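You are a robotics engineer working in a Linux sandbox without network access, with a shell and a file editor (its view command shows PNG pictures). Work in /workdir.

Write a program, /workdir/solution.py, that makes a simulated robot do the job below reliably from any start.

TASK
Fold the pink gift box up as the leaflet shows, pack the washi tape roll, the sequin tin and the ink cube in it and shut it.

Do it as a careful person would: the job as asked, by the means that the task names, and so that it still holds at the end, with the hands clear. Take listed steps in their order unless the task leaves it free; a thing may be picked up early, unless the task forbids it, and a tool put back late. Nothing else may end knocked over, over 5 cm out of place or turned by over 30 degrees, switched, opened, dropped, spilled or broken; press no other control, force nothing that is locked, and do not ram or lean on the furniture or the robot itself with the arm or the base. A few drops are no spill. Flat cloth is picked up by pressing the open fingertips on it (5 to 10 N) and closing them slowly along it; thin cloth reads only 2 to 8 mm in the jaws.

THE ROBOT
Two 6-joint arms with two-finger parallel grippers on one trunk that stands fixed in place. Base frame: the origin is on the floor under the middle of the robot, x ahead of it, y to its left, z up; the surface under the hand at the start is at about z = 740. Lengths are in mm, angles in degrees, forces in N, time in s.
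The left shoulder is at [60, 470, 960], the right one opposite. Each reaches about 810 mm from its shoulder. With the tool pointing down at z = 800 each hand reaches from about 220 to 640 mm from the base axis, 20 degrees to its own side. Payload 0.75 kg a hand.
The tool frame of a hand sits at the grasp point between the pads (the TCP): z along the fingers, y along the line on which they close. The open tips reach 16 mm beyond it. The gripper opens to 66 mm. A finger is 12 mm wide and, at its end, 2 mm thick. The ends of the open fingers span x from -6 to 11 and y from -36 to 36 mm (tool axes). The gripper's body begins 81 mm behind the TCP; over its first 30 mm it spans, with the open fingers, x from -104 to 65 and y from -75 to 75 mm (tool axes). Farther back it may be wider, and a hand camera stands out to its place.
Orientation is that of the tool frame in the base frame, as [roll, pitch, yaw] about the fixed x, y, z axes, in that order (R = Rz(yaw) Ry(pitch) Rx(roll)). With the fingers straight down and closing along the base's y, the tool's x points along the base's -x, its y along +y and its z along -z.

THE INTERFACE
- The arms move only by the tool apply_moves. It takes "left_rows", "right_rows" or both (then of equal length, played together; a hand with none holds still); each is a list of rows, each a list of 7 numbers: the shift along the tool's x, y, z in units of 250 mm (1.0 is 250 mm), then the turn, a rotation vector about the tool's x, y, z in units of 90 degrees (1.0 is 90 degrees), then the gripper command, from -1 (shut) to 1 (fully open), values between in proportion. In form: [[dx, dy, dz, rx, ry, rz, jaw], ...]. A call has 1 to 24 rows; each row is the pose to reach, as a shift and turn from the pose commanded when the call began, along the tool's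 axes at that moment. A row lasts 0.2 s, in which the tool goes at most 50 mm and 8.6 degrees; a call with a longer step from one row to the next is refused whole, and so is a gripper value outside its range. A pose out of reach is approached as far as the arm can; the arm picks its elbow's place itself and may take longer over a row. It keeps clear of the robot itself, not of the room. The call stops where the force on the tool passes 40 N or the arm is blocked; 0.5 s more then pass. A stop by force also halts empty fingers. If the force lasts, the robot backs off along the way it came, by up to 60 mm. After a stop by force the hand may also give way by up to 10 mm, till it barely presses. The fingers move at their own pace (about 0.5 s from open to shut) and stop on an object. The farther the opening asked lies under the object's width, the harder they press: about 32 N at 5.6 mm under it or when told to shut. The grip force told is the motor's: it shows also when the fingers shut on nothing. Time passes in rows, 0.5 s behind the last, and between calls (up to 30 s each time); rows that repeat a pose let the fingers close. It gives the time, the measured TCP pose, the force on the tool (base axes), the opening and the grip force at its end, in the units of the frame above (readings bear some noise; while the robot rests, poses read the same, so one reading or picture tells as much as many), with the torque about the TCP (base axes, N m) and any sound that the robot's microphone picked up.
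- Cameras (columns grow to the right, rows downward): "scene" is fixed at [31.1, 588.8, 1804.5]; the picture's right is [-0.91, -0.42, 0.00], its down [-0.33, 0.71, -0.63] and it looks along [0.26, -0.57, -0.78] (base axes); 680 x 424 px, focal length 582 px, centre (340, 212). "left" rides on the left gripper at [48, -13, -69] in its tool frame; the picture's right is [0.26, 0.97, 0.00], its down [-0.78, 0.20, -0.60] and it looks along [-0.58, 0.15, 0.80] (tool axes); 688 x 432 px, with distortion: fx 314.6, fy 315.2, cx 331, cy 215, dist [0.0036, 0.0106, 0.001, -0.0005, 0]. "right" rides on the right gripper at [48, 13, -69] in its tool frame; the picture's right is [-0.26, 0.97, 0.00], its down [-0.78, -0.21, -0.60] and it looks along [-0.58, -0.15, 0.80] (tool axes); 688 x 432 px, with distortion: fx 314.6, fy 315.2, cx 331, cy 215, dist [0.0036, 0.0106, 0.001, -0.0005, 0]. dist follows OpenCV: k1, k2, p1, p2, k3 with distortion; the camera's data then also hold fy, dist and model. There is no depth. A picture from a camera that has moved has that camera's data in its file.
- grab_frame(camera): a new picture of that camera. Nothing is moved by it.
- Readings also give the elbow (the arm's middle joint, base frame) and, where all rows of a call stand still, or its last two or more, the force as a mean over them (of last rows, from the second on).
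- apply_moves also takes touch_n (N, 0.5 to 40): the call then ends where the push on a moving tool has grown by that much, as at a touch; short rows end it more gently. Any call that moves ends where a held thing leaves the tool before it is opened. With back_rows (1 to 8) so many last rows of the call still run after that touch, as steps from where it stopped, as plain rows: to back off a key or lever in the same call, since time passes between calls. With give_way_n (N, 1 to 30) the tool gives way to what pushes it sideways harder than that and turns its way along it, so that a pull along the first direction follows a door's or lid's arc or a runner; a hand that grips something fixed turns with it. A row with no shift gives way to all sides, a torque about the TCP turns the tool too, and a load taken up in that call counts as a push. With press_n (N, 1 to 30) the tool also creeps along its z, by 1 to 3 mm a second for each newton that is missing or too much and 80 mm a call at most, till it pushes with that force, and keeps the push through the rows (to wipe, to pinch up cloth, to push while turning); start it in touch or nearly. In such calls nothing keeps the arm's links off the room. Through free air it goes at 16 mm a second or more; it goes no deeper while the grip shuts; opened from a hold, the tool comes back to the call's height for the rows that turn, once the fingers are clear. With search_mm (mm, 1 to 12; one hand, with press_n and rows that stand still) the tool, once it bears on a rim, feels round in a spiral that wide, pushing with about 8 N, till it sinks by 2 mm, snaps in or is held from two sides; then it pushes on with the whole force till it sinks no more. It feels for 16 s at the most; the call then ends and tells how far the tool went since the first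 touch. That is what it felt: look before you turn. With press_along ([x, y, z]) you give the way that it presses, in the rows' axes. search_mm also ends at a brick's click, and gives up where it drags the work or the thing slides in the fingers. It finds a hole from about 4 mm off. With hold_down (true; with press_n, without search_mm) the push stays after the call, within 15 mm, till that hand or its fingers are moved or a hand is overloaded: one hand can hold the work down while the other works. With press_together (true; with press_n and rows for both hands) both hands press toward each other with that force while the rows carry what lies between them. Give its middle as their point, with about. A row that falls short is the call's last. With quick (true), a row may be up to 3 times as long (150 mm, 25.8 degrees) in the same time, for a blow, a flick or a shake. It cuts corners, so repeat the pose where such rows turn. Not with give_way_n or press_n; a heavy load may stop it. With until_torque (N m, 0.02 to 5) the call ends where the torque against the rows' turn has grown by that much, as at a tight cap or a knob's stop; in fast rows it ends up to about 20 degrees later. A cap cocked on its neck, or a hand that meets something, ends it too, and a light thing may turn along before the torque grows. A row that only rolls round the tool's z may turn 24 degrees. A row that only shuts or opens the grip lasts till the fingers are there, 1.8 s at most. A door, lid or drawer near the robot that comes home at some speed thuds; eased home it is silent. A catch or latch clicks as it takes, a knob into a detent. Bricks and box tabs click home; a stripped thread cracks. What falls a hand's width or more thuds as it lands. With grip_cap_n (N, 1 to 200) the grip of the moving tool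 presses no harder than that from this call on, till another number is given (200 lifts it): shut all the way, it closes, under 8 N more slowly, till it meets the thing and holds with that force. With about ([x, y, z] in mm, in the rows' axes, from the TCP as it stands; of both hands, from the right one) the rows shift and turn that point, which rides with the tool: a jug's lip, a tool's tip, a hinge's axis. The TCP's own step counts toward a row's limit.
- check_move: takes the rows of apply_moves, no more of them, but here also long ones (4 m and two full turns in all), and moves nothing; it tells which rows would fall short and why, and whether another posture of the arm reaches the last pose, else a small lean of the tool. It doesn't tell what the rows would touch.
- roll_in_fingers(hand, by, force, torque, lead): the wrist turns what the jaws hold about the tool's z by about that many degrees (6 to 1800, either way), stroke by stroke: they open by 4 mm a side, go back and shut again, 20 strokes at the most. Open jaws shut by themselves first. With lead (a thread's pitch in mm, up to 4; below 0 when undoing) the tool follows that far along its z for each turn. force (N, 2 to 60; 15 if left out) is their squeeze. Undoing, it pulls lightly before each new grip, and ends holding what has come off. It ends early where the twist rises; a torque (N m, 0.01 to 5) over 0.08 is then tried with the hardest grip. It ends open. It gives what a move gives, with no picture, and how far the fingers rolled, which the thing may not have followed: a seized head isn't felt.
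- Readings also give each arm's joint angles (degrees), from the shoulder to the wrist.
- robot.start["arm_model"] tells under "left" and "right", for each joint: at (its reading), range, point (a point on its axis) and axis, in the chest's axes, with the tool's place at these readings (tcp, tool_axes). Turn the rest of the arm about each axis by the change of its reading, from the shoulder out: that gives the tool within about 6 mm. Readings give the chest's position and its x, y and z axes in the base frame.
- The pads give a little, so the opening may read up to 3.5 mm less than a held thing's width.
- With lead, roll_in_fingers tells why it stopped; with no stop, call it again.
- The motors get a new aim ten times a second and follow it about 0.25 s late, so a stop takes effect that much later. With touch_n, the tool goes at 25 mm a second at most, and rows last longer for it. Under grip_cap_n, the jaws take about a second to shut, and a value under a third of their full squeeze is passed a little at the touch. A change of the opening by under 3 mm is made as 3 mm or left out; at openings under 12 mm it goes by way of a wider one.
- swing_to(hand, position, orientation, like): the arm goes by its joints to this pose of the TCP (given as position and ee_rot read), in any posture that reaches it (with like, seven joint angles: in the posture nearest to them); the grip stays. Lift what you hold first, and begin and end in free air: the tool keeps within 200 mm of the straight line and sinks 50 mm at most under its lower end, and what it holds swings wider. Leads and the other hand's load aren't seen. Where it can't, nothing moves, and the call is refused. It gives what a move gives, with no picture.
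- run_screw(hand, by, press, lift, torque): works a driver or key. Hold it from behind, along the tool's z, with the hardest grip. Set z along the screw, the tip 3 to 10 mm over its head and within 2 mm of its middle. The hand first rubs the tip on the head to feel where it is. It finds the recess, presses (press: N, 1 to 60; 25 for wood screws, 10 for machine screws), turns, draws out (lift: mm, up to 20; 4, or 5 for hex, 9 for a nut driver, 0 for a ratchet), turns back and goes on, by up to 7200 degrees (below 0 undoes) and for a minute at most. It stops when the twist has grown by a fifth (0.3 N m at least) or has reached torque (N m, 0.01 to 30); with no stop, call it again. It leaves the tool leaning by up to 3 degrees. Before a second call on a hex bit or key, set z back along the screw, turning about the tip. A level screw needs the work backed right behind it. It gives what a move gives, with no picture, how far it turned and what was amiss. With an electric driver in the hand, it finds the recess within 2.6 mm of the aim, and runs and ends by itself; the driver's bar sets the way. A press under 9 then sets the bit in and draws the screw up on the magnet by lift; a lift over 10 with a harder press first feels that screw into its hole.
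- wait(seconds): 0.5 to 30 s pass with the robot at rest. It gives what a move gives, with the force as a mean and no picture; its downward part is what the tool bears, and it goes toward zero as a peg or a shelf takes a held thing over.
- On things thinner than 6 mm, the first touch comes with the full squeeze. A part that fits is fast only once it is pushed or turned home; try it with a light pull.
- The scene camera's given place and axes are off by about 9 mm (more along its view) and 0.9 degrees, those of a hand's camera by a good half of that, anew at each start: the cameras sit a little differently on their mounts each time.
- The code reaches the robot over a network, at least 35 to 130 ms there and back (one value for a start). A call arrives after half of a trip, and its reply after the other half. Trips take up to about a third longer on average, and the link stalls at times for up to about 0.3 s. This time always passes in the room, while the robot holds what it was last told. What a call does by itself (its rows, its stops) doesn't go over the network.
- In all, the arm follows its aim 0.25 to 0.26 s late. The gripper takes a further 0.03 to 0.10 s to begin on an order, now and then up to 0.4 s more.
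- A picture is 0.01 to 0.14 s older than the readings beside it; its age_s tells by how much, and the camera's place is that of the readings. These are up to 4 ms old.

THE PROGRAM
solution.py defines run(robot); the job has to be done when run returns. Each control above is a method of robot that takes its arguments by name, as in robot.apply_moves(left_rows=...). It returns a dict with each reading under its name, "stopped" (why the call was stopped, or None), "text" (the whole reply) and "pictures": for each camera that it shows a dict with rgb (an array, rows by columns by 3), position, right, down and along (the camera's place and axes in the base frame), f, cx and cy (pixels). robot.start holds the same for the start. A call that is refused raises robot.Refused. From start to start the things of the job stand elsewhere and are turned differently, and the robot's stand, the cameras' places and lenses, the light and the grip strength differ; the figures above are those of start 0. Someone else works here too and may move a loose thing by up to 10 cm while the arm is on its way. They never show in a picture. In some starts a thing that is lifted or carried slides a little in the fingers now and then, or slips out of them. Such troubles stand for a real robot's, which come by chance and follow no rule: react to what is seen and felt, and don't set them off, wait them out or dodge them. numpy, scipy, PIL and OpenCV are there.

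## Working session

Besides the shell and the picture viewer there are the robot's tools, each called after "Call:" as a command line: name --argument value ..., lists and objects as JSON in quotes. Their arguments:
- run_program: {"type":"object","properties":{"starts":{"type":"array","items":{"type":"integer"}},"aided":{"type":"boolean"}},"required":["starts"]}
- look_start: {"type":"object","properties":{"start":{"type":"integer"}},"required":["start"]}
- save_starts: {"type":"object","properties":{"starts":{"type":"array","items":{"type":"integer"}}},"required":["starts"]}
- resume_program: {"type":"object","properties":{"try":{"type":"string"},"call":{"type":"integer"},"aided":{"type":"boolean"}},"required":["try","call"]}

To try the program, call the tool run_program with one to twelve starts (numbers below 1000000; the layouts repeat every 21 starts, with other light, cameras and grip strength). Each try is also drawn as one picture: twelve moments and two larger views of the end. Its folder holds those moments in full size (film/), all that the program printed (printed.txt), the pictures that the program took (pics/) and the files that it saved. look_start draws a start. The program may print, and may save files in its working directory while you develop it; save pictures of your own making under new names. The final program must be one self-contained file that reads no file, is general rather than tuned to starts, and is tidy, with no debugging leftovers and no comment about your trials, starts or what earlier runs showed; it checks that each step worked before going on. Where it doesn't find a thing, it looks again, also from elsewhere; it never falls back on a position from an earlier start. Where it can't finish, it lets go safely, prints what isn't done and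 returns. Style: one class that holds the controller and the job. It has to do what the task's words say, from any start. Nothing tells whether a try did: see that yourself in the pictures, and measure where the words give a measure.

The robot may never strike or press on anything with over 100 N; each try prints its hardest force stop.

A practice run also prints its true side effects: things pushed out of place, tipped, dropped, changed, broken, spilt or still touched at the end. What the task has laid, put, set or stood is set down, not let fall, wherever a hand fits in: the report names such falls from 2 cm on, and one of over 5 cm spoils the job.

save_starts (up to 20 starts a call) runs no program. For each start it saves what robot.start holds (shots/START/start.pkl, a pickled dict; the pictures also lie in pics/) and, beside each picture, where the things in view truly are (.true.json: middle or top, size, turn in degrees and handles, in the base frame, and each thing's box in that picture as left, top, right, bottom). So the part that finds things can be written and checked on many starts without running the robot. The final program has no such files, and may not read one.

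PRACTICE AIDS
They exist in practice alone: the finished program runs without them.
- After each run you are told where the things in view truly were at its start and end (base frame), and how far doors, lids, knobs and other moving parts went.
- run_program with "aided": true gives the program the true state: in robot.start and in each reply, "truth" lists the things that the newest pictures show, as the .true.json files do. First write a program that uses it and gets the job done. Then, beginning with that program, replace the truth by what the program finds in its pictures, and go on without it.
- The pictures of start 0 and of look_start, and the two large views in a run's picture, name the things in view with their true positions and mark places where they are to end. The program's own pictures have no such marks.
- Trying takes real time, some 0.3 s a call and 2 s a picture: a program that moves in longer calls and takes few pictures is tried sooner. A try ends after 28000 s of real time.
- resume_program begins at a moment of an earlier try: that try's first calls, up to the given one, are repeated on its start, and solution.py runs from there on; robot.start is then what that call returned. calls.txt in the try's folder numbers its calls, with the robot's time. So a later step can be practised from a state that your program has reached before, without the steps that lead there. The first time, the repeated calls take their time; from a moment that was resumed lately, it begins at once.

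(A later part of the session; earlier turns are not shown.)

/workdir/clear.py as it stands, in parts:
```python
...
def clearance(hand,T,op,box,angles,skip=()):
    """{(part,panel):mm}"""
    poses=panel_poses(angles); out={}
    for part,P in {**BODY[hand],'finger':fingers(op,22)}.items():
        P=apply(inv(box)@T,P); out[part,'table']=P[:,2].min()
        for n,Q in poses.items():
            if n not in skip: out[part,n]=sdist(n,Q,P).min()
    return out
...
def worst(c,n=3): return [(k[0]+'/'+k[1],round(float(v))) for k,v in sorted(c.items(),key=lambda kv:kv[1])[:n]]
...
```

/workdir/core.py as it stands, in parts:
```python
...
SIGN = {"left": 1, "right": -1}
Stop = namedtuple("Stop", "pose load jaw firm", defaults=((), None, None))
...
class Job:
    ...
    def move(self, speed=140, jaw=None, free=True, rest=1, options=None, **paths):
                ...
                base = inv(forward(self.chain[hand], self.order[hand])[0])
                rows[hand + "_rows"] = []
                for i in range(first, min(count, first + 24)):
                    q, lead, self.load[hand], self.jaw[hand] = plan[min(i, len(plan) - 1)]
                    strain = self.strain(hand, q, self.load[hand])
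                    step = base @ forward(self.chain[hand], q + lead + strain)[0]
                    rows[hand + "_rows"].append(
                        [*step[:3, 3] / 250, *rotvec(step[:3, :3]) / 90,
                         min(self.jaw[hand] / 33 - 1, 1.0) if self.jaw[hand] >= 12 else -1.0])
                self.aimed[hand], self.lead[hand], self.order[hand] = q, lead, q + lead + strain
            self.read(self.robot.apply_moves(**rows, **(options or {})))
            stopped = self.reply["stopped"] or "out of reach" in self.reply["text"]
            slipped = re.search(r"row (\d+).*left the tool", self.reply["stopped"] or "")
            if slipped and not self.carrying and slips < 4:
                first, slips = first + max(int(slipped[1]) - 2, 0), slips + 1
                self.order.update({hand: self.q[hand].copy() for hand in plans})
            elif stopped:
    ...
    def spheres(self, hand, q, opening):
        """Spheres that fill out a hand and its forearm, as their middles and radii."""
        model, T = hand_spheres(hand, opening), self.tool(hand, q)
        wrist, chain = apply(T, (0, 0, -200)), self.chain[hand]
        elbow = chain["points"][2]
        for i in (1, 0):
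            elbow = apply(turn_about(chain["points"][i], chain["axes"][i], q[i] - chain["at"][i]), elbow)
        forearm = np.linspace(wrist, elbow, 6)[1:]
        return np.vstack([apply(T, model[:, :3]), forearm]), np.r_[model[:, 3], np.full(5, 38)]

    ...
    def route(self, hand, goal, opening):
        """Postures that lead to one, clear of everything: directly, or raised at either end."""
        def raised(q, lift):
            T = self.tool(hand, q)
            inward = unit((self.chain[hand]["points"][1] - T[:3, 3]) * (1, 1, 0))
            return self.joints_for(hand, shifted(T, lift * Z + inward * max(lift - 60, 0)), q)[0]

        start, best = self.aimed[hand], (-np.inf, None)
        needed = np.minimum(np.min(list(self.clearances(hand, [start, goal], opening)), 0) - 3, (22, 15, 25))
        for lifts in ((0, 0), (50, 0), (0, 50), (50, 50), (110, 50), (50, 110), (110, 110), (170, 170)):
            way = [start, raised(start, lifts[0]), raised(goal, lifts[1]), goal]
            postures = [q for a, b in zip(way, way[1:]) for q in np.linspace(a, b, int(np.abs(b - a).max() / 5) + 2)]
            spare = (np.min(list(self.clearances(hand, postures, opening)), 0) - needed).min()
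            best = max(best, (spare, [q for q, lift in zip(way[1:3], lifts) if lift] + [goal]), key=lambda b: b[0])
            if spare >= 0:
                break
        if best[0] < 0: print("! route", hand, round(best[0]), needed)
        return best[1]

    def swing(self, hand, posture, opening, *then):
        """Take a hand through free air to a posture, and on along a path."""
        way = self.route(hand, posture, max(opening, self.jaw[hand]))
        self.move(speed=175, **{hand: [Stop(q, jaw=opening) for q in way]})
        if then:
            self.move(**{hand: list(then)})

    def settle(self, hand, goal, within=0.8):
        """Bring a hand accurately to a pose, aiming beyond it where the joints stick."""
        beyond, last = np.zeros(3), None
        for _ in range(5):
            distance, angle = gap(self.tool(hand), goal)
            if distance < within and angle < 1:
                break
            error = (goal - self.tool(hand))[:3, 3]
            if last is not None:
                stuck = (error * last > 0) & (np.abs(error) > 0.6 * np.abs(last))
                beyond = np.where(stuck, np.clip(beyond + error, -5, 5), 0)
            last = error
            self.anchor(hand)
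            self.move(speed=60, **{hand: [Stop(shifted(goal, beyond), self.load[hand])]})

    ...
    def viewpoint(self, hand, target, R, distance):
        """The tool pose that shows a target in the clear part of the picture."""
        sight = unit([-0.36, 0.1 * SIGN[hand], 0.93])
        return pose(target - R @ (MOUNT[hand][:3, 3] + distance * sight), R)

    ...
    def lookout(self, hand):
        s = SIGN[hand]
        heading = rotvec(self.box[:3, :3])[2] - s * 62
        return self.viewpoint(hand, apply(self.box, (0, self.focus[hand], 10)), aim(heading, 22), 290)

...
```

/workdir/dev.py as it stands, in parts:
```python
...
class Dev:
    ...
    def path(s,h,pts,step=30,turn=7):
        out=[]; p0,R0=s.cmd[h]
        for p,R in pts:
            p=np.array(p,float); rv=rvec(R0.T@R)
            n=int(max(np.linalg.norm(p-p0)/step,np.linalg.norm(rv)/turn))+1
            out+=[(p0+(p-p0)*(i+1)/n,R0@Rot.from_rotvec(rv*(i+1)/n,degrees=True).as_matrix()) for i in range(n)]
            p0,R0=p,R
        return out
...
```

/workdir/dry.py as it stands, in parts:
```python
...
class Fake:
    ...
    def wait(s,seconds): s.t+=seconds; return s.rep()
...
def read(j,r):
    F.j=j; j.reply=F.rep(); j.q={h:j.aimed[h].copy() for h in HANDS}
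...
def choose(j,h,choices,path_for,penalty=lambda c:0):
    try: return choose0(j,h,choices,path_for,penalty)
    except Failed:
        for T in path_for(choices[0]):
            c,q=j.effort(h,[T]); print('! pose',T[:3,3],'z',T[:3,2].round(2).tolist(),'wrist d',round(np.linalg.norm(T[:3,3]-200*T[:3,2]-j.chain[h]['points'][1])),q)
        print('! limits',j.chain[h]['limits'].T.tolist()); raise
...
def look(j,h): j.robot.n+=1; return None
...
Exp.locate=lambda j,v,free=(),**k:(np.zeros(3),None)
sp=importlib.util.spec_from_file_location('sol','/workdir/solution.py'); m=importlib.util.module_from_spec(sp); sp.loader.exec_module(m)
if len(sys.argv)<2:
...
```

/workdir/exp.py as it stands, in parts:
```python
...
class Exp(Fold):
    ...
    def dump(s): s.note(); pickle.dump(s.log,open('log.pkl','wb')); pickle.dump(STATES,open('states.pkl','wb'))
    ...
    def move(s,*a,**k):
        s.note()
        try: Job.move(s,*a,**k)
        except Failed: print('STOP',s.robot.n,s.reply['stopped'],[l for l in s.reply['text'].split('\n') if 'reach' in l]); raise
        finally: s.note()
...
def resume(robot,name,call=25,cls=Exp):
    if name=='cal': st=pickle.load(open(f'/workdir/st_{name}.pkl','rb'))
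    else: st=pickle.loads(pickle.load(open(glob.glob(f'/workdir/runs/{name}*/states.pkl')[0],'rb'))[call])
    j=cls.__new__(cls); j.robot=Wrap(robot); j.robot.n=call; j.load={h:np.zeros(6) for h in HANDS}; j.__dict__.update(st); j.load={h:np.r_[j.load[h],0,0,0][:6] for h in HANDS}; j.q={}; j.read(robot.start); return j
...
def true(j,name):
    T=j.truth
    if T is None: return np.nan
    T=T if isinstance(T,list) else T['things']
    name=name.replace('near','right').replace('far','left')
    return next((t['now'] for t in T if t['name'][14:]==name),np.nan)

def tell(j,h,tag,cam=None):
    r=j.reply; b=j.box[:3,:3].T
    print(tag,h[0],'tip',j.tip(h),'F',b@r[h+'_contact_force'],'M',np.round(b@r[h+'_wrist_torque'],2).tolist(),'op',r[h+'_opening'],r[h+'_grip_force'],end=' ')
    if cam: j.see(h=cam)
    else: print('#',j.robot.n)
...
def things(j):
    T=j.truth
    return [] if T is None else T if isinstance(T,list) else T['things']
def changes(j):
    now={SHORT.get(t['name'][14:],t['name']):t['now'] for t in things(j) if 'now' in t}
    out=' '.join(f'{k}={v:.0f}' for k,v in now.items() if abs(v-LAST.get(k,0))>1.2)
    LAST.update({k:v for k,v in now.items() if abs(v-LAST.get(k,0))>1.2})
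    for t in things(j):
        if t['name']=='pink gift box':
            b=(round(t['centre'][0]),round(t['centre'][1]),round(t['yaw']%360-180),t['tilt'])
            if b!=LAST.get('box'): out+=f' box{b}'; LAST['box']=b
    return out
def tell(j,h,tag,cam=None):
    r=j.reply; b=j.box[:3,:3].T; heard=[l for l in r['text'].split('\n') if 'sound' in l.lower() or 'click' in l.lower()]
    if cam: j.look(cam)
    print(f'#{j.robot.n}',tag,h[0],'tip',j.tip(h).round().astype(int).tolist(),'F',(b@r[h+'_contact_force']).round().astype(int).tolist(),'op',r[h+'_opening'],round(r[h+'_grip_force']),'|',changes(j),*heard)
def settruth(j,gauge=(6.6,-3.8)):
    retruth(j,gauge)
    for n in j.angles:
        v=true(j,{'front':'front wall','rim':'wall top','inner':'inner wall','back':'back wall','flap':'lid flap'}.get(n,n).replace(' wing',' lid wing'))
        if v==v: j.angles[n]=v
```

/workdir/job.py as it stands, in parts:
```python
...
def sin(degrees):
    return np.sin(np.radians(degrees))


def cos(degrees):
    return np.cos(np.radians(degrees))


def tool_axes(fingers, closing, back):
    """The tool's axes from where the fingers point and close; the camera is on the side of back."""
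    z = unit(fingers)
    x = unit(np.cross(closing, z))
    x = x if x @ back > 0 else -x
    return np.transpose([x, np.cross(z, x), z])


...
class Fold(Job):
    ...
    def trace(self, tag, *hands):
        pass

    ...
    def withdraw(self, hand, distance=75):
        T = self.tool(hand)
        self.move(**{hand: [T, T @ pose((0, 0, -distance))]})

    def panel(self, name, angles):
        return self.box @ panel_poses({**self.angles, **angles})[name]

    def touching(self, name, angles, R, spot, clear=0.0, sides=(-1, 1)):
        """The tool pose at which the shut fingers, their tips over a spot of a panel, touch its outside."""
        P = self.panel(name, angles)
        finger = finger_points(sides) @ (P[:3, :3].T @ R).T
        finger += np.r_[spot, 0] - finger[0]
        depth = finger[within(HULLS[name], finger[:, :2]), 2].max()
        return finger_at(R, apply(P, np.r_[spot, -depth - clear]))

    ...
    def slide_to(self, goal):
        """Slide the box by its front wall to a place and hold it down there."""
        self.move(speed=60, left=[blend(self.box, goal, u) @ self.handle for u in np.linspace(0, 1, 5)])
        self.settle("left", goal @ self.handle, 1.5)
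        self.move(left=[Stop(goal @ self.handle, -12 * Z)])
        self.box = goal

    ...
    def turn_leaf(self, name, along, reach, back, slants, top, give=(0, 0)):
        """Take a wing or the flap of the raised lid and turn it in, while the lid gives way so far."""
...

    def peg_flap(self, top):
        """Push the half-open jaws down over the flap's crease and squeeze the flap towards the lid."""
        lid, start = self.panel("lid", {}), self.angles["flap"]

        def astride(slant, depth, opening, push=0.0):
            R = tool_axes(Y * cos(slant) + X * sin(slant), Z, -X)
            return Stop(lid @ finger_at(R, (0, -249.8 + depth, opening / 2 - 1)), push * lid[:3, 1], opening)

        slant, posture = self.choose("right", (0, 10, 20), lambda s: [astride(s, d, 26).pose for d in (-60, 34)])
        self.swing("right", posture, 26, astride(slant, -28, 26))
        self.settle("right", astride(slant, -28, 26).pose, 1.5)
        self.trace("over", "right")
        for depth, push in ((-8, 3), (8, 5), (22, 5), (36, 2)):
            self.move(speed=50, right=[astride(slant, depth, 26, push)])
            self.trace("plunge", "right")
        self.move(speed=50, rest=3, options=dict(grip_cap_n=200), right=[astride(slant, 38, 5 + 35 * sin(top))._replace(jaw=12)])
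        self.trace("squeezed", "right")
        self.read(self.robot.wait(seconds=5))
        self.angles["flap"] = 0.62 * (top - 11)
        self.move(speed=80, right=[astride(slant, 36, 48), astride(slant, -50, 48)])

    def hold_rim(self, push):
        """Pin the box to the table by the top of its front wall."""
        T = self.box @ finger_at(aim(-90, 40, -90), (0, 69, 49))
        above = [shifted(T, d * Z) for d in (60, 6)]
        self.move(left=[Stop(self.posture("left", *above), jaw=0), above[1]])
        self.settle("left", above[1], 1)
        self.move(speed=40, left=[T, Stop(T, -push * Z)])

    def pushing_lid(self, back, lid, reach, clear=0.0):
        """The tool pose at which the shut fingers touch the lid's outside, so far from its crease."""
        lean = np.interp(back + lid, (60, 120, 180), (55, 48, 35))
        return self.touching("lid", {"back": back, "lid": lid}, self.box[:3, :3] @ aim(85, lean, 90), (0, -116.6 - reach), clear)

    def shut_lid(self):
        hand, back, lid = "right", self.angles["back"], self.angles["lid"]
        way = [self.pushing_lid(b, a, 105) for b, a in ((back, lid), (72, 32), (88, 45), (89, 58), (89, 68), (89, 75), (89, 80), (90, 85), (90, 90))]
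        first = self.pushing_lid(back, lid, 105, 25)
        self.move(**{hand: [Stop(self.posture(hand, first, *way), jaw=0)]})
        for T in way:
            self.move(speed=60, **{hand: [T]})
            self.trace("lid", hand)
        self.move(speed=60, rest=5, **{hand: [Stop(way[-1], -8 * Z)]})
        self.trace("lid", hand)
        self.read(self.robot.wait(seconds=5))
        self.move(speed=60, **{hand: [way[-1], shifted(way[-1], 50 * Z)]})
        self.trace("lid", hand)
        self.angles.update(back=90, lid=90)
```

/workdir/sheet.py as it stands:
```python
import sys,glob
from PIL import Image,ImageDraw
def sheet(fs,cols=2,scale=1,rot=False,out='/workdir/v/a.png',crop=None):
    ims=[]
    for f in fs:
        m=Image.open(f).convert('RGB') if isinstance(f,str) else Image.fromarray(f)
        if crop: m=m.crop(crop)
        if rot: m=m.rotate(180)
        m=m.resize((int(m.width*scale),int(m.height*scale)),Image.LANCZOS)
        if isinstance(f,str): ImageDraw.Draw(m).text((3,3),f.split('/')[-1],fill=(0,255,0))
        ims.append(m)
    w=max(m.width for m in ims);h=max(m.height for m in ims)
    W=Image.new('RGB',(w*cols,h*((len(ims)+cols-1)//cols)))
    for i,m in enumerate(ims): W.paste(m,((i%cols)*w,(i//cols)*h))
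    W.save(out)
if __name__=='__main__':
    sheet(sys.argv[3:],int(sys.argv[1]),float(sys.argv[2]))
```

View /workdir/v/a.png

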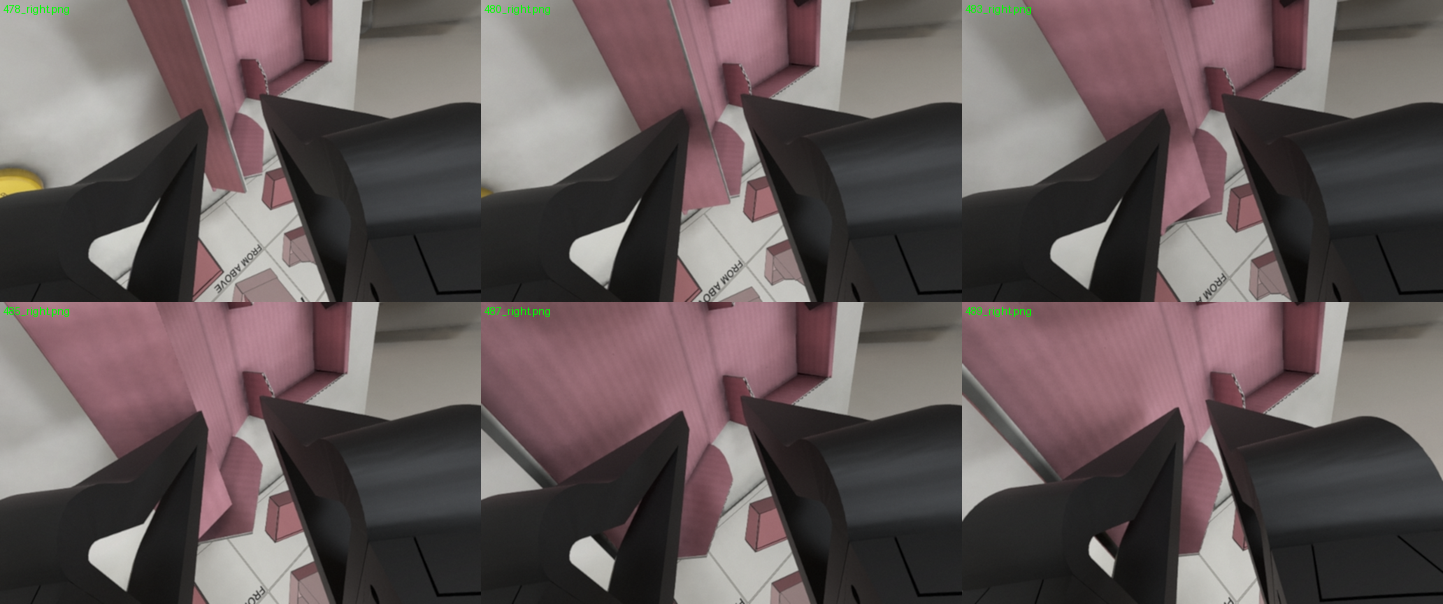

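```bash
cd /workdir
python - <<'E'
s=open('/workdir/exp.py').read()
s+='''    for t in things(j):
        if t['name']=='pink gift box lid' and true(j,'back wall')!=true(j,'back wall'):
            p=apply(inv(j.box),np.array(t['centre'])+[*gauge,0]); L=np.radians(t['now'])
            j.angles['back']=np.degrees(np.arctan2(p[2]-1.5,-71.5-p[1])-np.arctan2(66.6*np.sin(L),45.1+66.6*np.cos(L)))
'''
open('/workdir/exp.py','w').write(s)
s=open('/workdir/job.py').read()
s=s.replace("(0, -249.8 + depth, opening / 2 - 1)","(0, -249.8 + depth, opening / 2 - np.interp(depth, (0, 20), (3.5, 0)))")
s=s.replace('''    def hold_rim''','''    def let_go_of_front(self):
        T = self.box @ self.handle
        self.move(speed=90, left=[T, Stop(T, jaw=26), shifted(T, 70 * Z)])

    def pack(self, centre, yaw, width, square, spot):
        """Take a thing from the table and set it down at a spot of the box's floor."""
        def grasp(way):
            return finger_at(aim(*way), np.r_[centre, TABLE_Z + 6] + 2 * rot(Z, way[0])[:, 0])

        def laid(way):
            return self.box @ finger_at(aim(90, way[1]), np.r_[spot, CARD + 6] + 2 * Y)

        natural = np.degrees(np.arctan2(*(centre - self.chain["right"]["points"][1][:2])[::-1]))
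        heading = natural + 15 + ((yaw - natural - 15 + 45) % 90 - 45 if square else 0)
        way, posture = self.choose("right", [(heading, lean) for lean in (12, 18, 24, 30)], lambda w: [
            shifted(grasp(w), 70 * Z), grasp(w), shifted(grasp(w), 150 * Z), shifted(laid(w), 120 * Z), laid(w)],
            penalty=lambda w: 12 * w[1])
        print("! pack", way, posture)
        T, L = grasp(way), laid(way)
        self.swing("right", posture, 66)
        self.trace("above", "right")
        self.picking = True
        self.move(right=[shifted(T, 26 * Z)])
        self.settle("right", shifted(T, 26 * Z), 1.5)
        self.trace("over", "right")
        self.move(speed=60, right=[T])
        self.settle("right", T, 1.5)
        self.move(rest=4, options=dict(grip_cap_n=200), right=[Stop(T, jaw=0)])
        self.trace("gripped", "right")
        self.carrying = True
        self.jaw["right"] = 0
        crest = apply(self.panel("lid", {}), (0, -249.8, 0))[2] - TABLE_Z + 28
        over = blend(T, L, 0.45)
        self.move(right=[shifted(T, 30 * Z), shifted(T, crest * Z), shifted(over, crest * Z), shifted(L, 0.7 * crest * Z), shifted(L, 50 * Z)])
        self.settle("right", shifted(L, 50 * Z), 1.5)
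        self.trace("carried", "right")
        self.move(speed=50, right=[shifted(L, 4 * Z), Stop(shifted(L, -Z), -3 * Z)])
        self.trace("down", "right")
        self.carrying = self.picking = False
        self.move(speed=70, right=[Stop(L, jaw=width), Stop(L, jaw=width + 8), L, shifted(L, 70 * Z)])

    def hold_rim''')
s=s.replace('''        self.move(left=[Stop(self.posture("left", *above), jaw=0), above[1]])
        self.settle("left", above[1], 1)''','''        self.swing("left", self.posture("left", *above), 0, above[1])
        self.settle("left", above[1], 1)''')
s=s.replace('''        first = self.pushing_lid(back, lid, 105, 25)
        self.move(**{hand: [Stop(self.posture(hand, first, *way), jaw=0)]})''','''        first = self.pushing_lid(back, lid, 120, 22)
        self.swing(hand, self.posture(hand, shifted(first, self.box[:3, :3] @ (0, -30, 80)), first, *way), 0,
                   shifted(first, self.box[:3, :3] @ (0, -30, 0)), first)''')
s=s.replace('''way = [self.pushing_lid(b, a, 105) for b, a in ((back, lid), (72, 32), (88, 45), (89, 58), (89, 68), (89, 75), (89, 80), (90, 85), (90, 90))]''','''way = [self.pushing_lid(b, a, np.interp(b + a, (50, 140), (120, 105))) for b, a in ((back, lid), (58, 16), (72, 26), (88, 42), (89, 58), (89, 68), (89, 75), (89, 80), (90, 85), (90, 90))]''')
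open('/workdir/job.py','w').write(s)
E
cat > solution.py <<'E'
import sys; sys.path.insert(0,'/workdir')
from exp import *
def run(robot):
    j=resume(robot,'067',350)
    try: go(j)
    finally: j.dump()
def go(j):
    def peek(h,y=-120):
        j.focus=dict(left=0,right=y); j.swing(h,j.posture(h,j.lookout(h)),66); tell(j,h,'peek',h); settruth(j)
    loud=lambda t,*hs:[tell(j,k,t,k) for k in hs]
    j.trace=lambda t,*hs:loud(t,*hs) if t in('turned','plunge','squeezed','gripped','down','lid') else [j.look(h) for h in hs]
    for w,g in (('near wing',(445,10,5)),('far wing',(400,10,-24))):
        peek('right'); j.slide_to(on_table(*g)); peek('right')
        j.turn_leaf(w,-195,21,-Y,(44,),138)
    peek('right'); j.slide_to(on_table(410,10,0)); peek('right')
    j.turn_leaf('flap',-10,14,-X,range(10,51,10),105,(12,12)); peek('right')
    j.peg_flap(168); peek('right')
    j.slide_to(on_table(400,35,-12)); j.let_go_of_front(); peek('left'); print('PACK',j.robot.n)
    for c,yaw,w,sq,spot in (((380,-333),0,49,0,(-25,-24)),((453,-317),0,42,0,(32,18)),((537,-336),-82,35,1,(-32,28))):
        j.swing('right',j.posture('right',j.viewpoint('right',np.r_[c,750],aim(25,12),260)),66); j.look('right')
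        j.pack(np.array(c)+(6.6,-3.8),yaw,w,sq,spot)
        peek('left'); print([(t['name'],apply(inv(j.box),np.array(t['centre'])+(6.6,-3.8,0)).round()) for t in things(j) if t['name'] in('washi tape roll','sequin tin','ink cube')])
    peek('right'); print('SHUT',j.robot.n); j.hold_rim(20); j.shut_lid(); j.withdraw('left'); peek('left'); peek('right',-25)
E
python dry.py | grep -v "finger/[a-z ]*', [01])\]"
```

```text
! slide_to:308 l [('finger/near front ear', 0), ('cam/near front ear', 2), ('cam/near side', 3)]
! slide_to:310 l [('cam/near front ear', 2)]
! near wing 44 [  62.8    4.2  144.4 -122.9   30.9   10.2]
! turn_leaf:359 r [('body/', 8)]
! turn_leaf:362 r [('finger/near wing', 0), ('body/', 8)]
! turn_leaf:365 r [('body/', 8)]
! far wing 44 [14.7 46.5 68.2 49.9 93.8 15. ]
! flap 10 [ 26.6   0.9 116.4  39.2  43.7   6.8]
! turn_leaf:365 r [('finger/lid', 0), ('cam/near wing', 3)]
! turn_leaf:369 r [('finger/lid', 0), ('cam/near wing', 3)]
! pack (np.float64(37.178608041721766), 12) [ 20.2   9.4 127.2   8.5  32.8 -21.7]
! pack:427 r [('hand/hand', 6)]
! route right -9 [22. 15. 25.]
! go:20 r [('hand/hand', 8)]
! pack (np.float64(35.4664051469124), 18) [ 17.8  17.7 115.5  12.6  30.8 -25.6]
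! pack:427 r [('elbow/', 34)]
! go:20 r [('elbow/', 35)]
! pack (np.float64(7.999999999999993), 18) [15.9 28.3 97.1 -2.2 37.6 11.3]
! pack:427 r [('hand/hand', 1)]
! pack:430 r [('hand/hand', 12)]
! pack:433 r [('hand/hand', 12)]
! peek:9 l [('hand/hand', 15)]
! route right -17 [22.  15.  20.2]
! peek:9 r [('hand/hand', 3)]
! shut_lid:455 r [('rail/flap', 5)]
dry ok 251
```

```bash
cd /workdir && python - <<'E'
s=open('/workdir/core.py').read()
s=s.replace('''    def settle(self''','''    def park(self, hand):
        s = SIGN[hand]
        self.swing(hand, self.posture(hand, pose((330, s * 290, 980), aim(-s * 40, 15))), 66)

    def settle(self''')
open('/workdir/core.py','w').write(s)
s=open('/workdir/solution.py').read()
s=s.replace("peek('left'); print('PACK'","peek('left'); j.park('left'); print('PACK'").replace("        peek('left'); print([","        j.look('right'); print([").replace("j.withdraw('left'); peek('left');","j.withdraw('left'); j.park('right'); peek('left'); j.park('left');")
s=s.replace("on_table(400,35,-12)","on_table(395,25,-12)")
open('/workdir/solution.py','w').write(s)
E
python dry.py | grep -v "finger/[a-z ]*', [01])\]" | tail -9
```

```text
! far wing 44 [14.7 46.5 68.2 49.9 93.8 15. ]
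! flap 10 [ 26.6   0.9 116.4  39.2  43.7   6.8]
! turn_leaf:365 r [('finger/lid', 0), ('cam/near wing', 3)]
! turn_leaf:369 r [('finger/lid', 0), ('cam/near wing', 3)]
! pack (np.float64(37.178608041721766), 12) [ 20.2   9.4 127.2   8.5  32.8 -21.7]
! pack (np.float64(35.4664051469124), 18) [ 17.8  17.7 115.5  12.6  30.8 -25.6]
! pack (np.float64(7.999999999999993), 18) [15.9 28.3 97.1 -2.2 37.6 11.3]
! shut_lid:455 r [('rail/flap', 5)]
dry ok 251
```

Call:
resume_program --try "067_start3" --call 350 --aided true

```text
start 3: the program crashed; ended at 909 s after 172 calls; force stops 0; side effects: gift box roll is still touched; picture: runs/068_start3/film.png
truly, at the start (base frame, mm): pink gift box middle [416.0, 35.0, 741.0], turned 179.0 degrees; washi tape roll middle [380.0, -333.0, 750.0], turned -89.0 degrees; pink gift box inside top [416.0, 33.0, 743.0], turned 179.0 degrees; sequin tin middle [453.0, -317.0, 750.0], turned -84.0 degrees; ink cube middle [537.0, -336.0, 750.0], turned -82.0 degrees; pink gift box right side middle [312.0, 37.0, 741.0], turned to 0.0 degrees (shut 90.0, open 0.0); price board middle [409.0, -487.0, 777.0], turned -90.0 degrees; ball nut middle [329.0, -455.0, 752.0], turned -90.0 degrees; pink gift box right front ear middle [314.0, 134.0, 741.0], turned to -0.0 degrees (shut 90.0, open 0.0); pink gift box lid flap middle [411.0, -233.0, 741.0], turned to 0.0 degrees (shut 90.0, open 0.0); pink gift box front wall middle [418.0, 129.0, 741.0], turned to -0.0 degrees (shut 90.0, open 0.0); pink gift box right back ear middle [310.0, -57.0, 741.0], turned to 0.0 degrees (shut 90.0, open 0.0); header sign middle [489.0, -487.0, 779.0], turned -90.0 degrees; pink gift box wall top middle [419.0, 155.0, 741.0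], turned to -0.0 degrees (shut 90.0, open 0.0); pink gift box back wall middle [414.0, -59.0, 741.0], turned to -0.0 degrees (shut 90.0, open 0.0); stand post middle [574.0, -452.0, 835.0], turned -90.0 degrees
truly, at the end (base frame, mm): pink gift box middle [388.0, 309.0, 735.0], turned 170.0 degrees; washi tape roll middle [359.0, 4.0, 750.0], turned -46.0 degrees; sequin tin middle [421.0, 37.0, 750.0], turned -40.0 degrees; ink cube middle [361.0, 60.0, 750.0], turned -10.0 degrees; pink gift box wall top middle [399.0, 383.0, 768.0], turned to 92.2 degrees (shut 90.0, open 0.0); pink gift box front wall middle [400.0, 383.0, 745.0], turned to 89.4 degrees (shut 90.0, open 0.0); pink gift box inner wall middle [399.0, 376.0, 746.0], turned to 86.9 degrees (shut 90.0, open 0.0); pink gift box right side middle [308.0, 327.0, 755.0], turned to 91.5 degrees (shut 90.0, open 0.0); pink gift box left side middle [468.0, 299.0, 759.0], turned to 90.2 degrees (shut 90.0, open 0.0); pink gift box right back ear middle [322.0, 258.0, 765.0], turned to 93.9 degrees (shut 90.0, open 0.0); pink gift box left back ear middle [431.0, 238.0, 769.0], turned to 92.5 degrees (shut 90.0, open 0.0); pink gift box back wall middle [372.0, 219.0, 754.0], turned to 10.1 degrees (shut 90.0, open 0.0); pink gift box lid middle [358.0, 148.0, 804.0], turned to 20.3 degrees (shut 90.0, open 0.0); pink gift box left lid wing middle [438.0, 143.0, 821.0], turned to 79.2 degrees (shut 90.0, open 0.0); pink gift box lid flap middle [348.0, 101.0, 864.0], turned to 58.8 degrees (shut 90.0, open 0.0); ball nut middle [329.0, -455.0, 752.0], turned -90.0 degrees
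truly, parts that move: pink gift box right side turns from 90 (shut) to 0 (open) degrees: 0 at the start, 0 to 91.6 on the way, 91.5 at the end; pink gift box right front ear turns from 90 (shut) to 0 (open) degrees: -0 at the start, -0 to 89.6 on the way, 89.6 at the end; pink gift box lid flap turns from 90 (shut) to 0 (open) degrees: 0 at the start, -11.4 to 102.6 on the way, 58.8 at the end; pink gift box front wall turns from 90 (shut) to 0 (open) degrees: -0 at the start, -0 to 90.5 on the way, 89.4 at the end; pink gift box right back ear turns from 90 (shut) to 0 (open) degrees: 0 at the start, 0 to 94.4 on the way, 93.9 at the end; pink gift box wall top turns from 90 (shut) to 0 (open) degrees: -0 at the start, -0 to 94.1 on the way, 92.2 at the end; pink gift box back wall turns from 90 (shut) to 0 (open) degrees: -0 at the start, -1.1 to 90.7 on the way, 10.1 at the end; pink gift box inner wall turns from 90 (shut) to 0 (open) degrees: 85.1 at the start, 85.1 to 87.4 on the way, 86.9 at the end
k r tip [-72, -223, 159] F [4, 4, -1] op 66.1 0 | FLAP=59 LID=22 BW=16 box(404, 19, 0, 0)
#436 peek l tip [-75, 101, 158] F [6, -3, -2] op 65.5 0 |  box(389, 30, -11, 0)
PACK 437
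! pack (np.float64(37.178608041721766), 12) [ 20.2   9.4 127.2   8.5  32.8 -21.7]
#456 gripped r tip [65, -355, 10] F [1, -1, 18] op 45.1 20 | 
#465 down r tip [-25, -23, 10] F [-3, -5, 9] op 45.1 20 | BW=11 box(398, 255, -11, 0)
[('washi tape roll', array([-24., -31.,  10.])), ('sequin tin', array([ 129., -328.,   10.])), ('ink cube', array([ 215., -331.,   10.]))]
! pack (np.float64(35.4664051469124), 18) [ 17.8  17.7 115.5  12.6  30.8 -25.6]
#482 gripped r tip [130, -328, 7] F [4, 2, -5] op 39.8 20 | 
#491 down r tip [30, 17, 5] F [-4, -8, 6] op 39.8 20 | LID=20 BW=10 box(389, 306, -11, 0)
[('washi tape roll', array([-24., -31.,  10.])), ('sequin tin', array([30., 13., 10.])), ('ink cube', array([ 215., -331.,   10.]))]
! pack (np.float64(7.999999999999993), 18) [15.9 28.3 97.1 -2.2 37.6 11.3]
#505 gripped r tip [217, -332, 6] F [0, -1, 5] op 33.9 20 | 
#515 down r tip [-33, 28, 7] F [-1, -3, 6] op 33.9 20 |  box(388, 309, -10, 0)
[('washi tape roll', array([-24., -31.,  10.])), ('sequin tin', array([30., 13., 10.])), ('ink cube', array([-33.,  24.,  10.]))]
#519 peek r tip [-72, -223, 163] F [3, 5, 0] op 66.1 0 | 
SHUT 519
Traceback (most recent call last):
  File "solution.py", line 5, in run
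    try: go(j)
         ~~^^^
  File "solution.py", line 23, in go
    peek('right'); print('SHUT',j.robot.n); j.hold_rim(20); j.shut_lid(); j.withdraw('left'); j.park('right'); peek('left'); j.park('left'); peek('right',-25)
                                                            ~~~~~~~~~~^^
  File "/workdir/job.py", line 452, in shut_lid
    self.swing(hand, self.posture(hand, shifted(first, self.box[:3, :3] @ (0, -30, 80)), first, *way), 0,
                     ~~~~~~~~~~~~^^^^^^^^^^^^^^^^^^^^^^^^^^^^^^^^^^^^^^^^^^^^^^^^^^^^^^^^^^^^^^^^^^^^
  File "/workdir/core.py", line 103, in posture
    return self.choose(hand, [path], list)[1]
           ~~~~~~~~~~~^^^^^^^^^^^^^^^^^^^^
  File "/workdir/core.py", line 99, in choose
    raise Failed(f"the {hand} hand cannot reach {path_for(choices[0])[0][:3, 3].round()}")
core.Failed: the right hand cannot reach [348.  30. 872.]
```

```bash
cd /workdir && head -32 runs/068_start3/printed.txt | cut -c1-170
```

```text
#352 peek r tip [-74, -223, 153] F [1, 0, 1] op 66.1 0 | FW=90 IN=87 RIM=93 FLAP=-1 nS=92 fS=90 LID=9 nBE=94 fBE=93 BW=45 box(402, 2, 1, 0)
#357 peek r tip [-70, -221, 161] F [-4, -1, 0] op 66.1 0 | BW=44 box(440, 15, 6, 0)
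! near wing 44 [  57.9    5.6  148.3 -143.5   33.8   29.9]
#369 turned r tip [-88, -134, 108] F [-3, -4, -1] op 2.2 20 | nW=63 box(441, 14, 7, 1)
#371 turned r tip [-57, -140, 103] F [-8, -4, 0] op 2.2 20 | nW=137 BW=41 box(441, 13, 6, 1)
#375 peek r tip [-73, -223, 157] F [1, 0, 3] op 66.1 0 | nW=80 box(440, 13, 6, 0)
#379 peek r tip [-71, -221, 161] F [1, 5, 0] op 66.1 0 | LID=8 BW=39 box(395, 13, -23, 0)
! far wing 44 [11.1 46.7 74.9 54.4 91.5 -0. ]
#387 turned r tip [89, -145, 101] F [4, 7, -2] op 2.2 20 | fW=62 nFE=90 box(395, 13, -22, 0)
#389 turned r tip [60, -149, 100] F [1, 8, -4] op 2.2 20 | fW=136 FLAP=-4 box(395, 12, -23, 1)
#393 peek r tip [-73, -224, 157] F [0, 1, 3] op 65.8 0 | FLAP=-1 LID=7 BW=41 box(395, 12, -22, 0)
#397 peek r tip [-75, -221, 157] F [-1, -1, 2] op 65.8 0 |  box(404, 14, 1, 0)
! flap 10 [ 16.4   3.3 123.8  61.2  45.5 -21.2]
#408 turned r tip [-7, -194, 145] F [-4, -6, 3] op 2.2 20 | FLAP=46 LID=17 fW=79 box(404, 15, 1, 0)
#410 turned r tip [-10, -223, 87] F [-2, -6, 3] op 2.2 20 | FLAP=102 LID=10 box(403, 15, 1, 0)
#414 peek r tip [-73, -223, 161] F [3, 3, -1] op 65.5 0 | FLAP=59 BW=34 box(402, 14, 0, 0)
#419 plunge r tip [-1, -205, 129] F [-5, -3, 3] op 26.3 0 | FLAP=78 fFE=90 box(402, 15, 1, 0)
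#421 plunge r tip [3, -199, 119] F [-5, -10, 7] op 26.3 0 | FLAP=93 LID=20 box(404, 16, 1, 0)
#423 plunge r tip [7, -190, 113] F [-5, -9, 9] op 26.3 0 | FLAP=86 LID=50 box(406, 18, 2, 0)
#425 plunge r tip [16, -187, 110] F [-5, -16, 16] op 26.3 0 | FLAP=88 LID=48 box(411, 24, 3, 0)
#427 squeezed r tip [17, -194, 102] F [-1, -14, 17] op 13.2 1 | FLAP=93 LID=46
#431 peek r tip [-72, -223, 159] F [4, 4, -1] op 66.1 0 | FLAP=59 LID=22 BW=16 box(404, 19, 0, 0)
#436 peek l tip [-75, 101, 158] F [6, -3, -2] op 65.5 0 |  box(389, 30, -11, 0)
PACK 437
! pack (np.float64(37.178608041721766), 12) [ 20.2   9.4 127.2   8.5  32.8 -21.7]
#456 gripped r tip [65, -355, 10] F [1, -1, 18] op 45.1 20 | 
#465 down r tip [-25, -23, 10] F [-3, -5, 9] op 45.1 20 | BW=11 box(398, 255, -11, 0)
[('washi tape roll', array([-24., -31.,  10.])), ('sequin tin', array([ 129., -328.,   10.])), ('ink cube', array([ 215., -331.,   10.]))]
! pack (np.float64(35.4664051469124), 18) [ 17.8  17.7 115.5  12.6  30.8 -25.6]
#482 gripped r tip [130, -328, 7] F [4, 2, -5] op 39.8 20 | 
#491 down r tip [30, 17, 5] F [-4, -8, 6] op 39.8 20 | LID=20 BW=10 box(389, 306, -11, 0)
[('washi tape roll', array([-24., -31.,  10.])), ('sequin tin', array([30., 13., 10.])), ('ink cube', array([ 215., -331.,   10.]))]
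```

```bash
cd /workdir && ls runs/068_start3/pics/*right.png | tail -22 | tr '\n' ' '; python sheet.py 3 0.7 $(ls runs/068_start3/pics/*right.png | tail -22 | sed -n '1,5p;8p;9p;15p;17p')
```

```text
runs/068_start3/pics/503_right.png runs/068_start3/pics/506_right.png runs/068_start3/pics/513_right.png runs/068_start3/pics/521_right.png runs/068_start3/pics/528_right.png runs/068_start3/pics/530_right.png runs/068_start3/pics/532_right.png runs/068_start3/pics/534_right.png runs/068_start3/pics/536_right.png runs/068_start3/pics/542_right.png runs/068_start3/pics/548_right.png runs/068_start3/pics/555_right.png runs/068_start3/pics/557_right.png runs/068_start3/pics/559_right.png runs/068_start3/pics/561_right.png runs/068_start3/pics/563_right.png runs/068_start3/pics/565_right.png runs/068_start3/pics/571_right.png runs/068_start3/pics/580_right.png runs/068_start3/pics/582_right.png runs/068_start3/pics/584_right.png runs/068_start3/pics/586_right.png 
```

View /workdir/v/a.png

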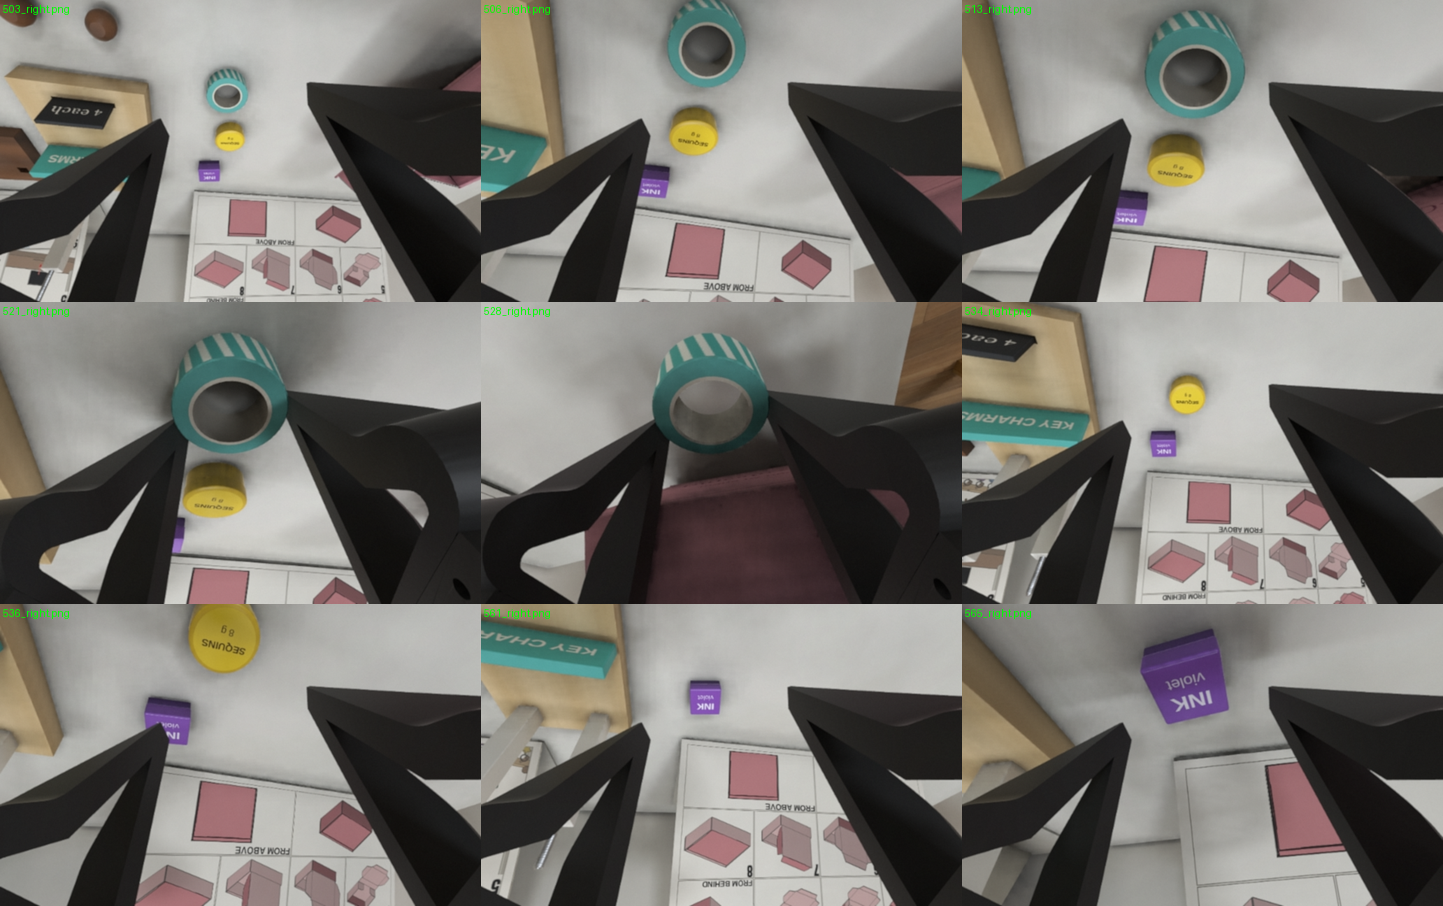

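```bash
cd /workdir && python - <<'E'
from exp import *
import clear
L=pickle.load(open('runs/068_start3/log.pkl','rb'))
for l in L[-20:-15]:
    T=l['truth']; T=T if isinstance(T,list) else T['things']
    print(apply(l['tools']['right'],(3,0,16.3)),l['jaw']['right'],{k:round(v) for k,v in l['angles'].items() if k in('back','lid','flap')},clear.worst(clear.clearance('right',l['tools']['right'],l['jaw']['right'],l['box'],l['angles'])),[(t['name'][-9:],t['centre'],t.get('now')) for t in T if t['name'][-3:] in('oll','lid','lap','box')])
E
sed -n '505,524p' runs/068_start3/calls.txt | cut -c1-200
```

```text
[ 391.2 -335.2  774.8] 66.1 {'back': 15, 'lid': 22, 'flap': 59} [('finger/table', 54), ('finger/far wing', 72), ('d405/flap', 77)] [(' gift box', [389.0, 30.0, 741.0], None), ('tape roll', [380.0, -333.0, 750.0], None), (' lid flap', [345.0, -185.0, 851.0], 58.9), ('t box lid', [355.0, -135.0, 793.0], 21.7)]
[ 392.1 -335.   749.9] 45.1 {'back': 15, 'lid': 22, 'flap': 59} [('finger/table', 29), ('d405/lid', 67), ('d405/flap', 71)] [(' gift box', [389.0, 30.0, 741.0], None), ('tape roll', [382.0, -335.0, 750.0], None), (' lid flap', [345.0, -185.0, 851.0], 58.9), ('t box lid', [355.0, -135.0, 793.0], 21.7)]
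[367.5  10.8 802. ] 45.1 {'back': 15, 'lid': 22, 'flap': 59} [('finger/near side', 40), ('finger/near back ear', 48), ('finger/far back ear', 59)] [(' gift box', [398.0, 244.0, 741.0], None), ('tape roll', [359.0, 7.0, 802.0], None), (' lid flap', [353.0, 33.0, 855.0], 58.9), ('t box lid', [363.0, 81.0, 796.0], 22.3)]
[366.9   8.1 749.8] 45.1 {'back': 15, 'lid': 22, 'flap': 59} [('finger/near side', 11), ('finger/near back ear', 19), ('finger/far back ear', 25)] [(' gift box', [398.0, 255.0, 742.0], None), ('tape roll', [359.0, 4.0, 750.0], None), (' lid flap', [355.0, 30.0, 838.0], 58.7), ('t box lid', [366.0, 85.0, 785.0], 21.3)]
[368.    8.3 817.8] 58.0 {'back': 15, 'lid': 22, 'flap': 59} [('finger/near side', 53), ('finger/near back ear', 60), ('finger/far back ear', 68)] [(' gift box', [398.0, 255.0, 741.0], None), ('tape roll', [359.0, 4.0, 750.0], None), (' lid flap', [355.0, 31.0, 839.0], 58.7), ('t box lid', [365.0, 86.0, 785.0], 20.9)]
505 882.6 s grab_frame
506 888.1 s apply_moves
507 889.3 s apply_moves
508 890.3 s apply_moves
509 891.3 s apply_moves
510 892.3 s apply_moves
511 893.3 s apply_moves
512 894.4 s apply_moves
513 894.5 s grab_frame
514 896.6 s apply_moves
515 896.7 s grab_frame
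516 899.7 s apply_moves
517 899.8 s grab_frame
518 902.5 s apply_moves
519 902.6 s grab_frame
520 905.3 s apply_moves
521 906.5 s apply_moves
522 908.7 s apply_moves
```

```bash
cd /workdir && python - <<'E'
s=open('/workdir/job.py').read()
a=s.index('    def peg_flap'); b=s.index('    def let_go_of_front')
s=s[:a]+'''    def peg_flap(self, top):
        """Sweep the flap on with one finger and squeeze it towards the lid with the other."""
        start, lean = self.angles["flap"], self.angles["back"]

        def at(slant, angle, clear=0.0, force=0.0):
            angles = {"flap": angle, "back": lean - np.interp(angle, (start, 110), (0, 5))}
            lid = self.panel("lid", angles)
            R = lid[:3, :3] @ tool_axes(Y * cos(slant) + X * sin(slant), Z, -X)
            T = self.touching("flap", angles, R, (0, -277.5), clear, [np.sign(R[:, 1] @ lid[:3, 2])])
            opening = apply(inv(lid) @ T, (3, 0, TIP))[2] + np.interp(angle, (105, 135, 160), (20, 2, -1.5))
            return Stop(shifted(T, -lid[:3, 2] * opening / 2), force * lid[:3, 1], opening)

        slant, posture = self.choose("right", (0, 10, 20), lambda s: [
            at(s, start, 8).pose @ pose((0, 0, -45)), at(s, start).pose, at(s, top).pose])
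        first = at(slant, start, 8)
        print("! peg", slant, [round(at(slant, a).jaw) for a in (60, 90, 120, 135, 150, top)])
        self.swing("right", posture, first.jaw, first)
        self.settle("right", first.pose, 1.5)
        self.trace("over", "right")
        for part in np.array_split(np.linspace(start, top, 16), 4):
            self.move(speed=50, options=dict(grip_cap_n=200),
                      right=[at(slant, a, 0, np.interp(a, (start, 125, 150), (1, 6, 1))) for a in part])
            self.trace("plunge", "right")
        self.read(self.robot.wait(seconds=5))
        self.trace("squeezed", "right")
        self.angles["flap"] = 0.655 * (top - 11)
        way = [at(slant, a) for a in np.linspace(top, 85, 6)]
        self.move(speed=80, right=way + [way[-1].pose @ pose((0, 0, -45))])

'''+s[b:]
a=s.index('        crest = apply'); b=s.index('        self.settle("right", shifted(L, 50 * Z)')
s=s[:a]+'''        self.move(right=[shifted(T, 45 * Z)])
        self.swing("right", self.posture("right", shifted(L, 60 * Z), L), 0)
'''+s[b:]
s=s.replace('self.settle("right", shifted(L, 50 * Z), 1.5)','self.settle("right", shifted(L, 55 * Z), 1.5)')
open('/workdir/job.py','w').write(s)
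s=open('/workdir/core.py').read()
s=s.replace("if self.jaw[hand] >= 12 else","if self.jaw[hand] >= 6 else")
s=s.replace('''        forearm = np''','''        if self.carrying and hand == "right":
            model = np.vstack([model, (3, 0, 12, 27)])
        forearm = np''')
s=s.replace("(110, 110), (170, 170)):","(110, 110), (170, 110), (170, 170)):")
s=s.replace('''            last = error
''','''            last = error
            self.settling(hand, error, angle)
''')
s=s.replace('''    def park(self''','''    def settling(self, *a):
        pass

    def park(self''')
open('/workdir/core.py','w').write(s)
s=open('/workdir/solution.py').read()
s=s.replace("resume(robot,'067',350)","resume(robot,'068',397)")
a=s.index("    for w,g in"); b=s.index("    j.turn_leaf('flap'")
s=s[:a]+s[b:]
s=s.replace("105,(12,12)","112,(12,12)").replace("    j.peg_flap(168); peek('right')\n","""    print('PEG',j.robot.n); j.peg_flap(166); peek('right')
    if not j.robot.start.get('fake') and not 95<true(j,'flap' and 'lid flap')<115: return
    Exp.settling=lambda j,h,e,a: print('  settle',e,round(a,1),np.round(j.order[h]-j.q[h],2).tolist()) if j.robot.n<475 else 0
""")
open('/workdir/solution.py','w').write(s)
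E
python dry.py | grep -v "finger/[a-z ]*', [01])\]" | tail -19
```

```text
! flap 10 [ 16.4   3.3 123.8  61.2  45.5 -21.2]
! turn_leaf:365 r [('finger/lid', 0), ('cam/near wing', 1)]
! turn_leaf:369 r [('finger/lid', 0), ('cam/near wing', 3)]
! peg 0 [44, 49, 37, 24, 17, 8]
! pack (np.float64(37.178608041721766), 12) [ 20.2   9.4 127.2   8.5  32.8 -21.7]
! pack (np.float64(35.4664051469124), 18) [ 17.8  17.7 115.5  12.6  30.8 -25.6]
! pack (np.float64(7.999999999999993), 18) [15.9 28.3 97.1 -2.2 37.6 11.3]
dry ok 172
```

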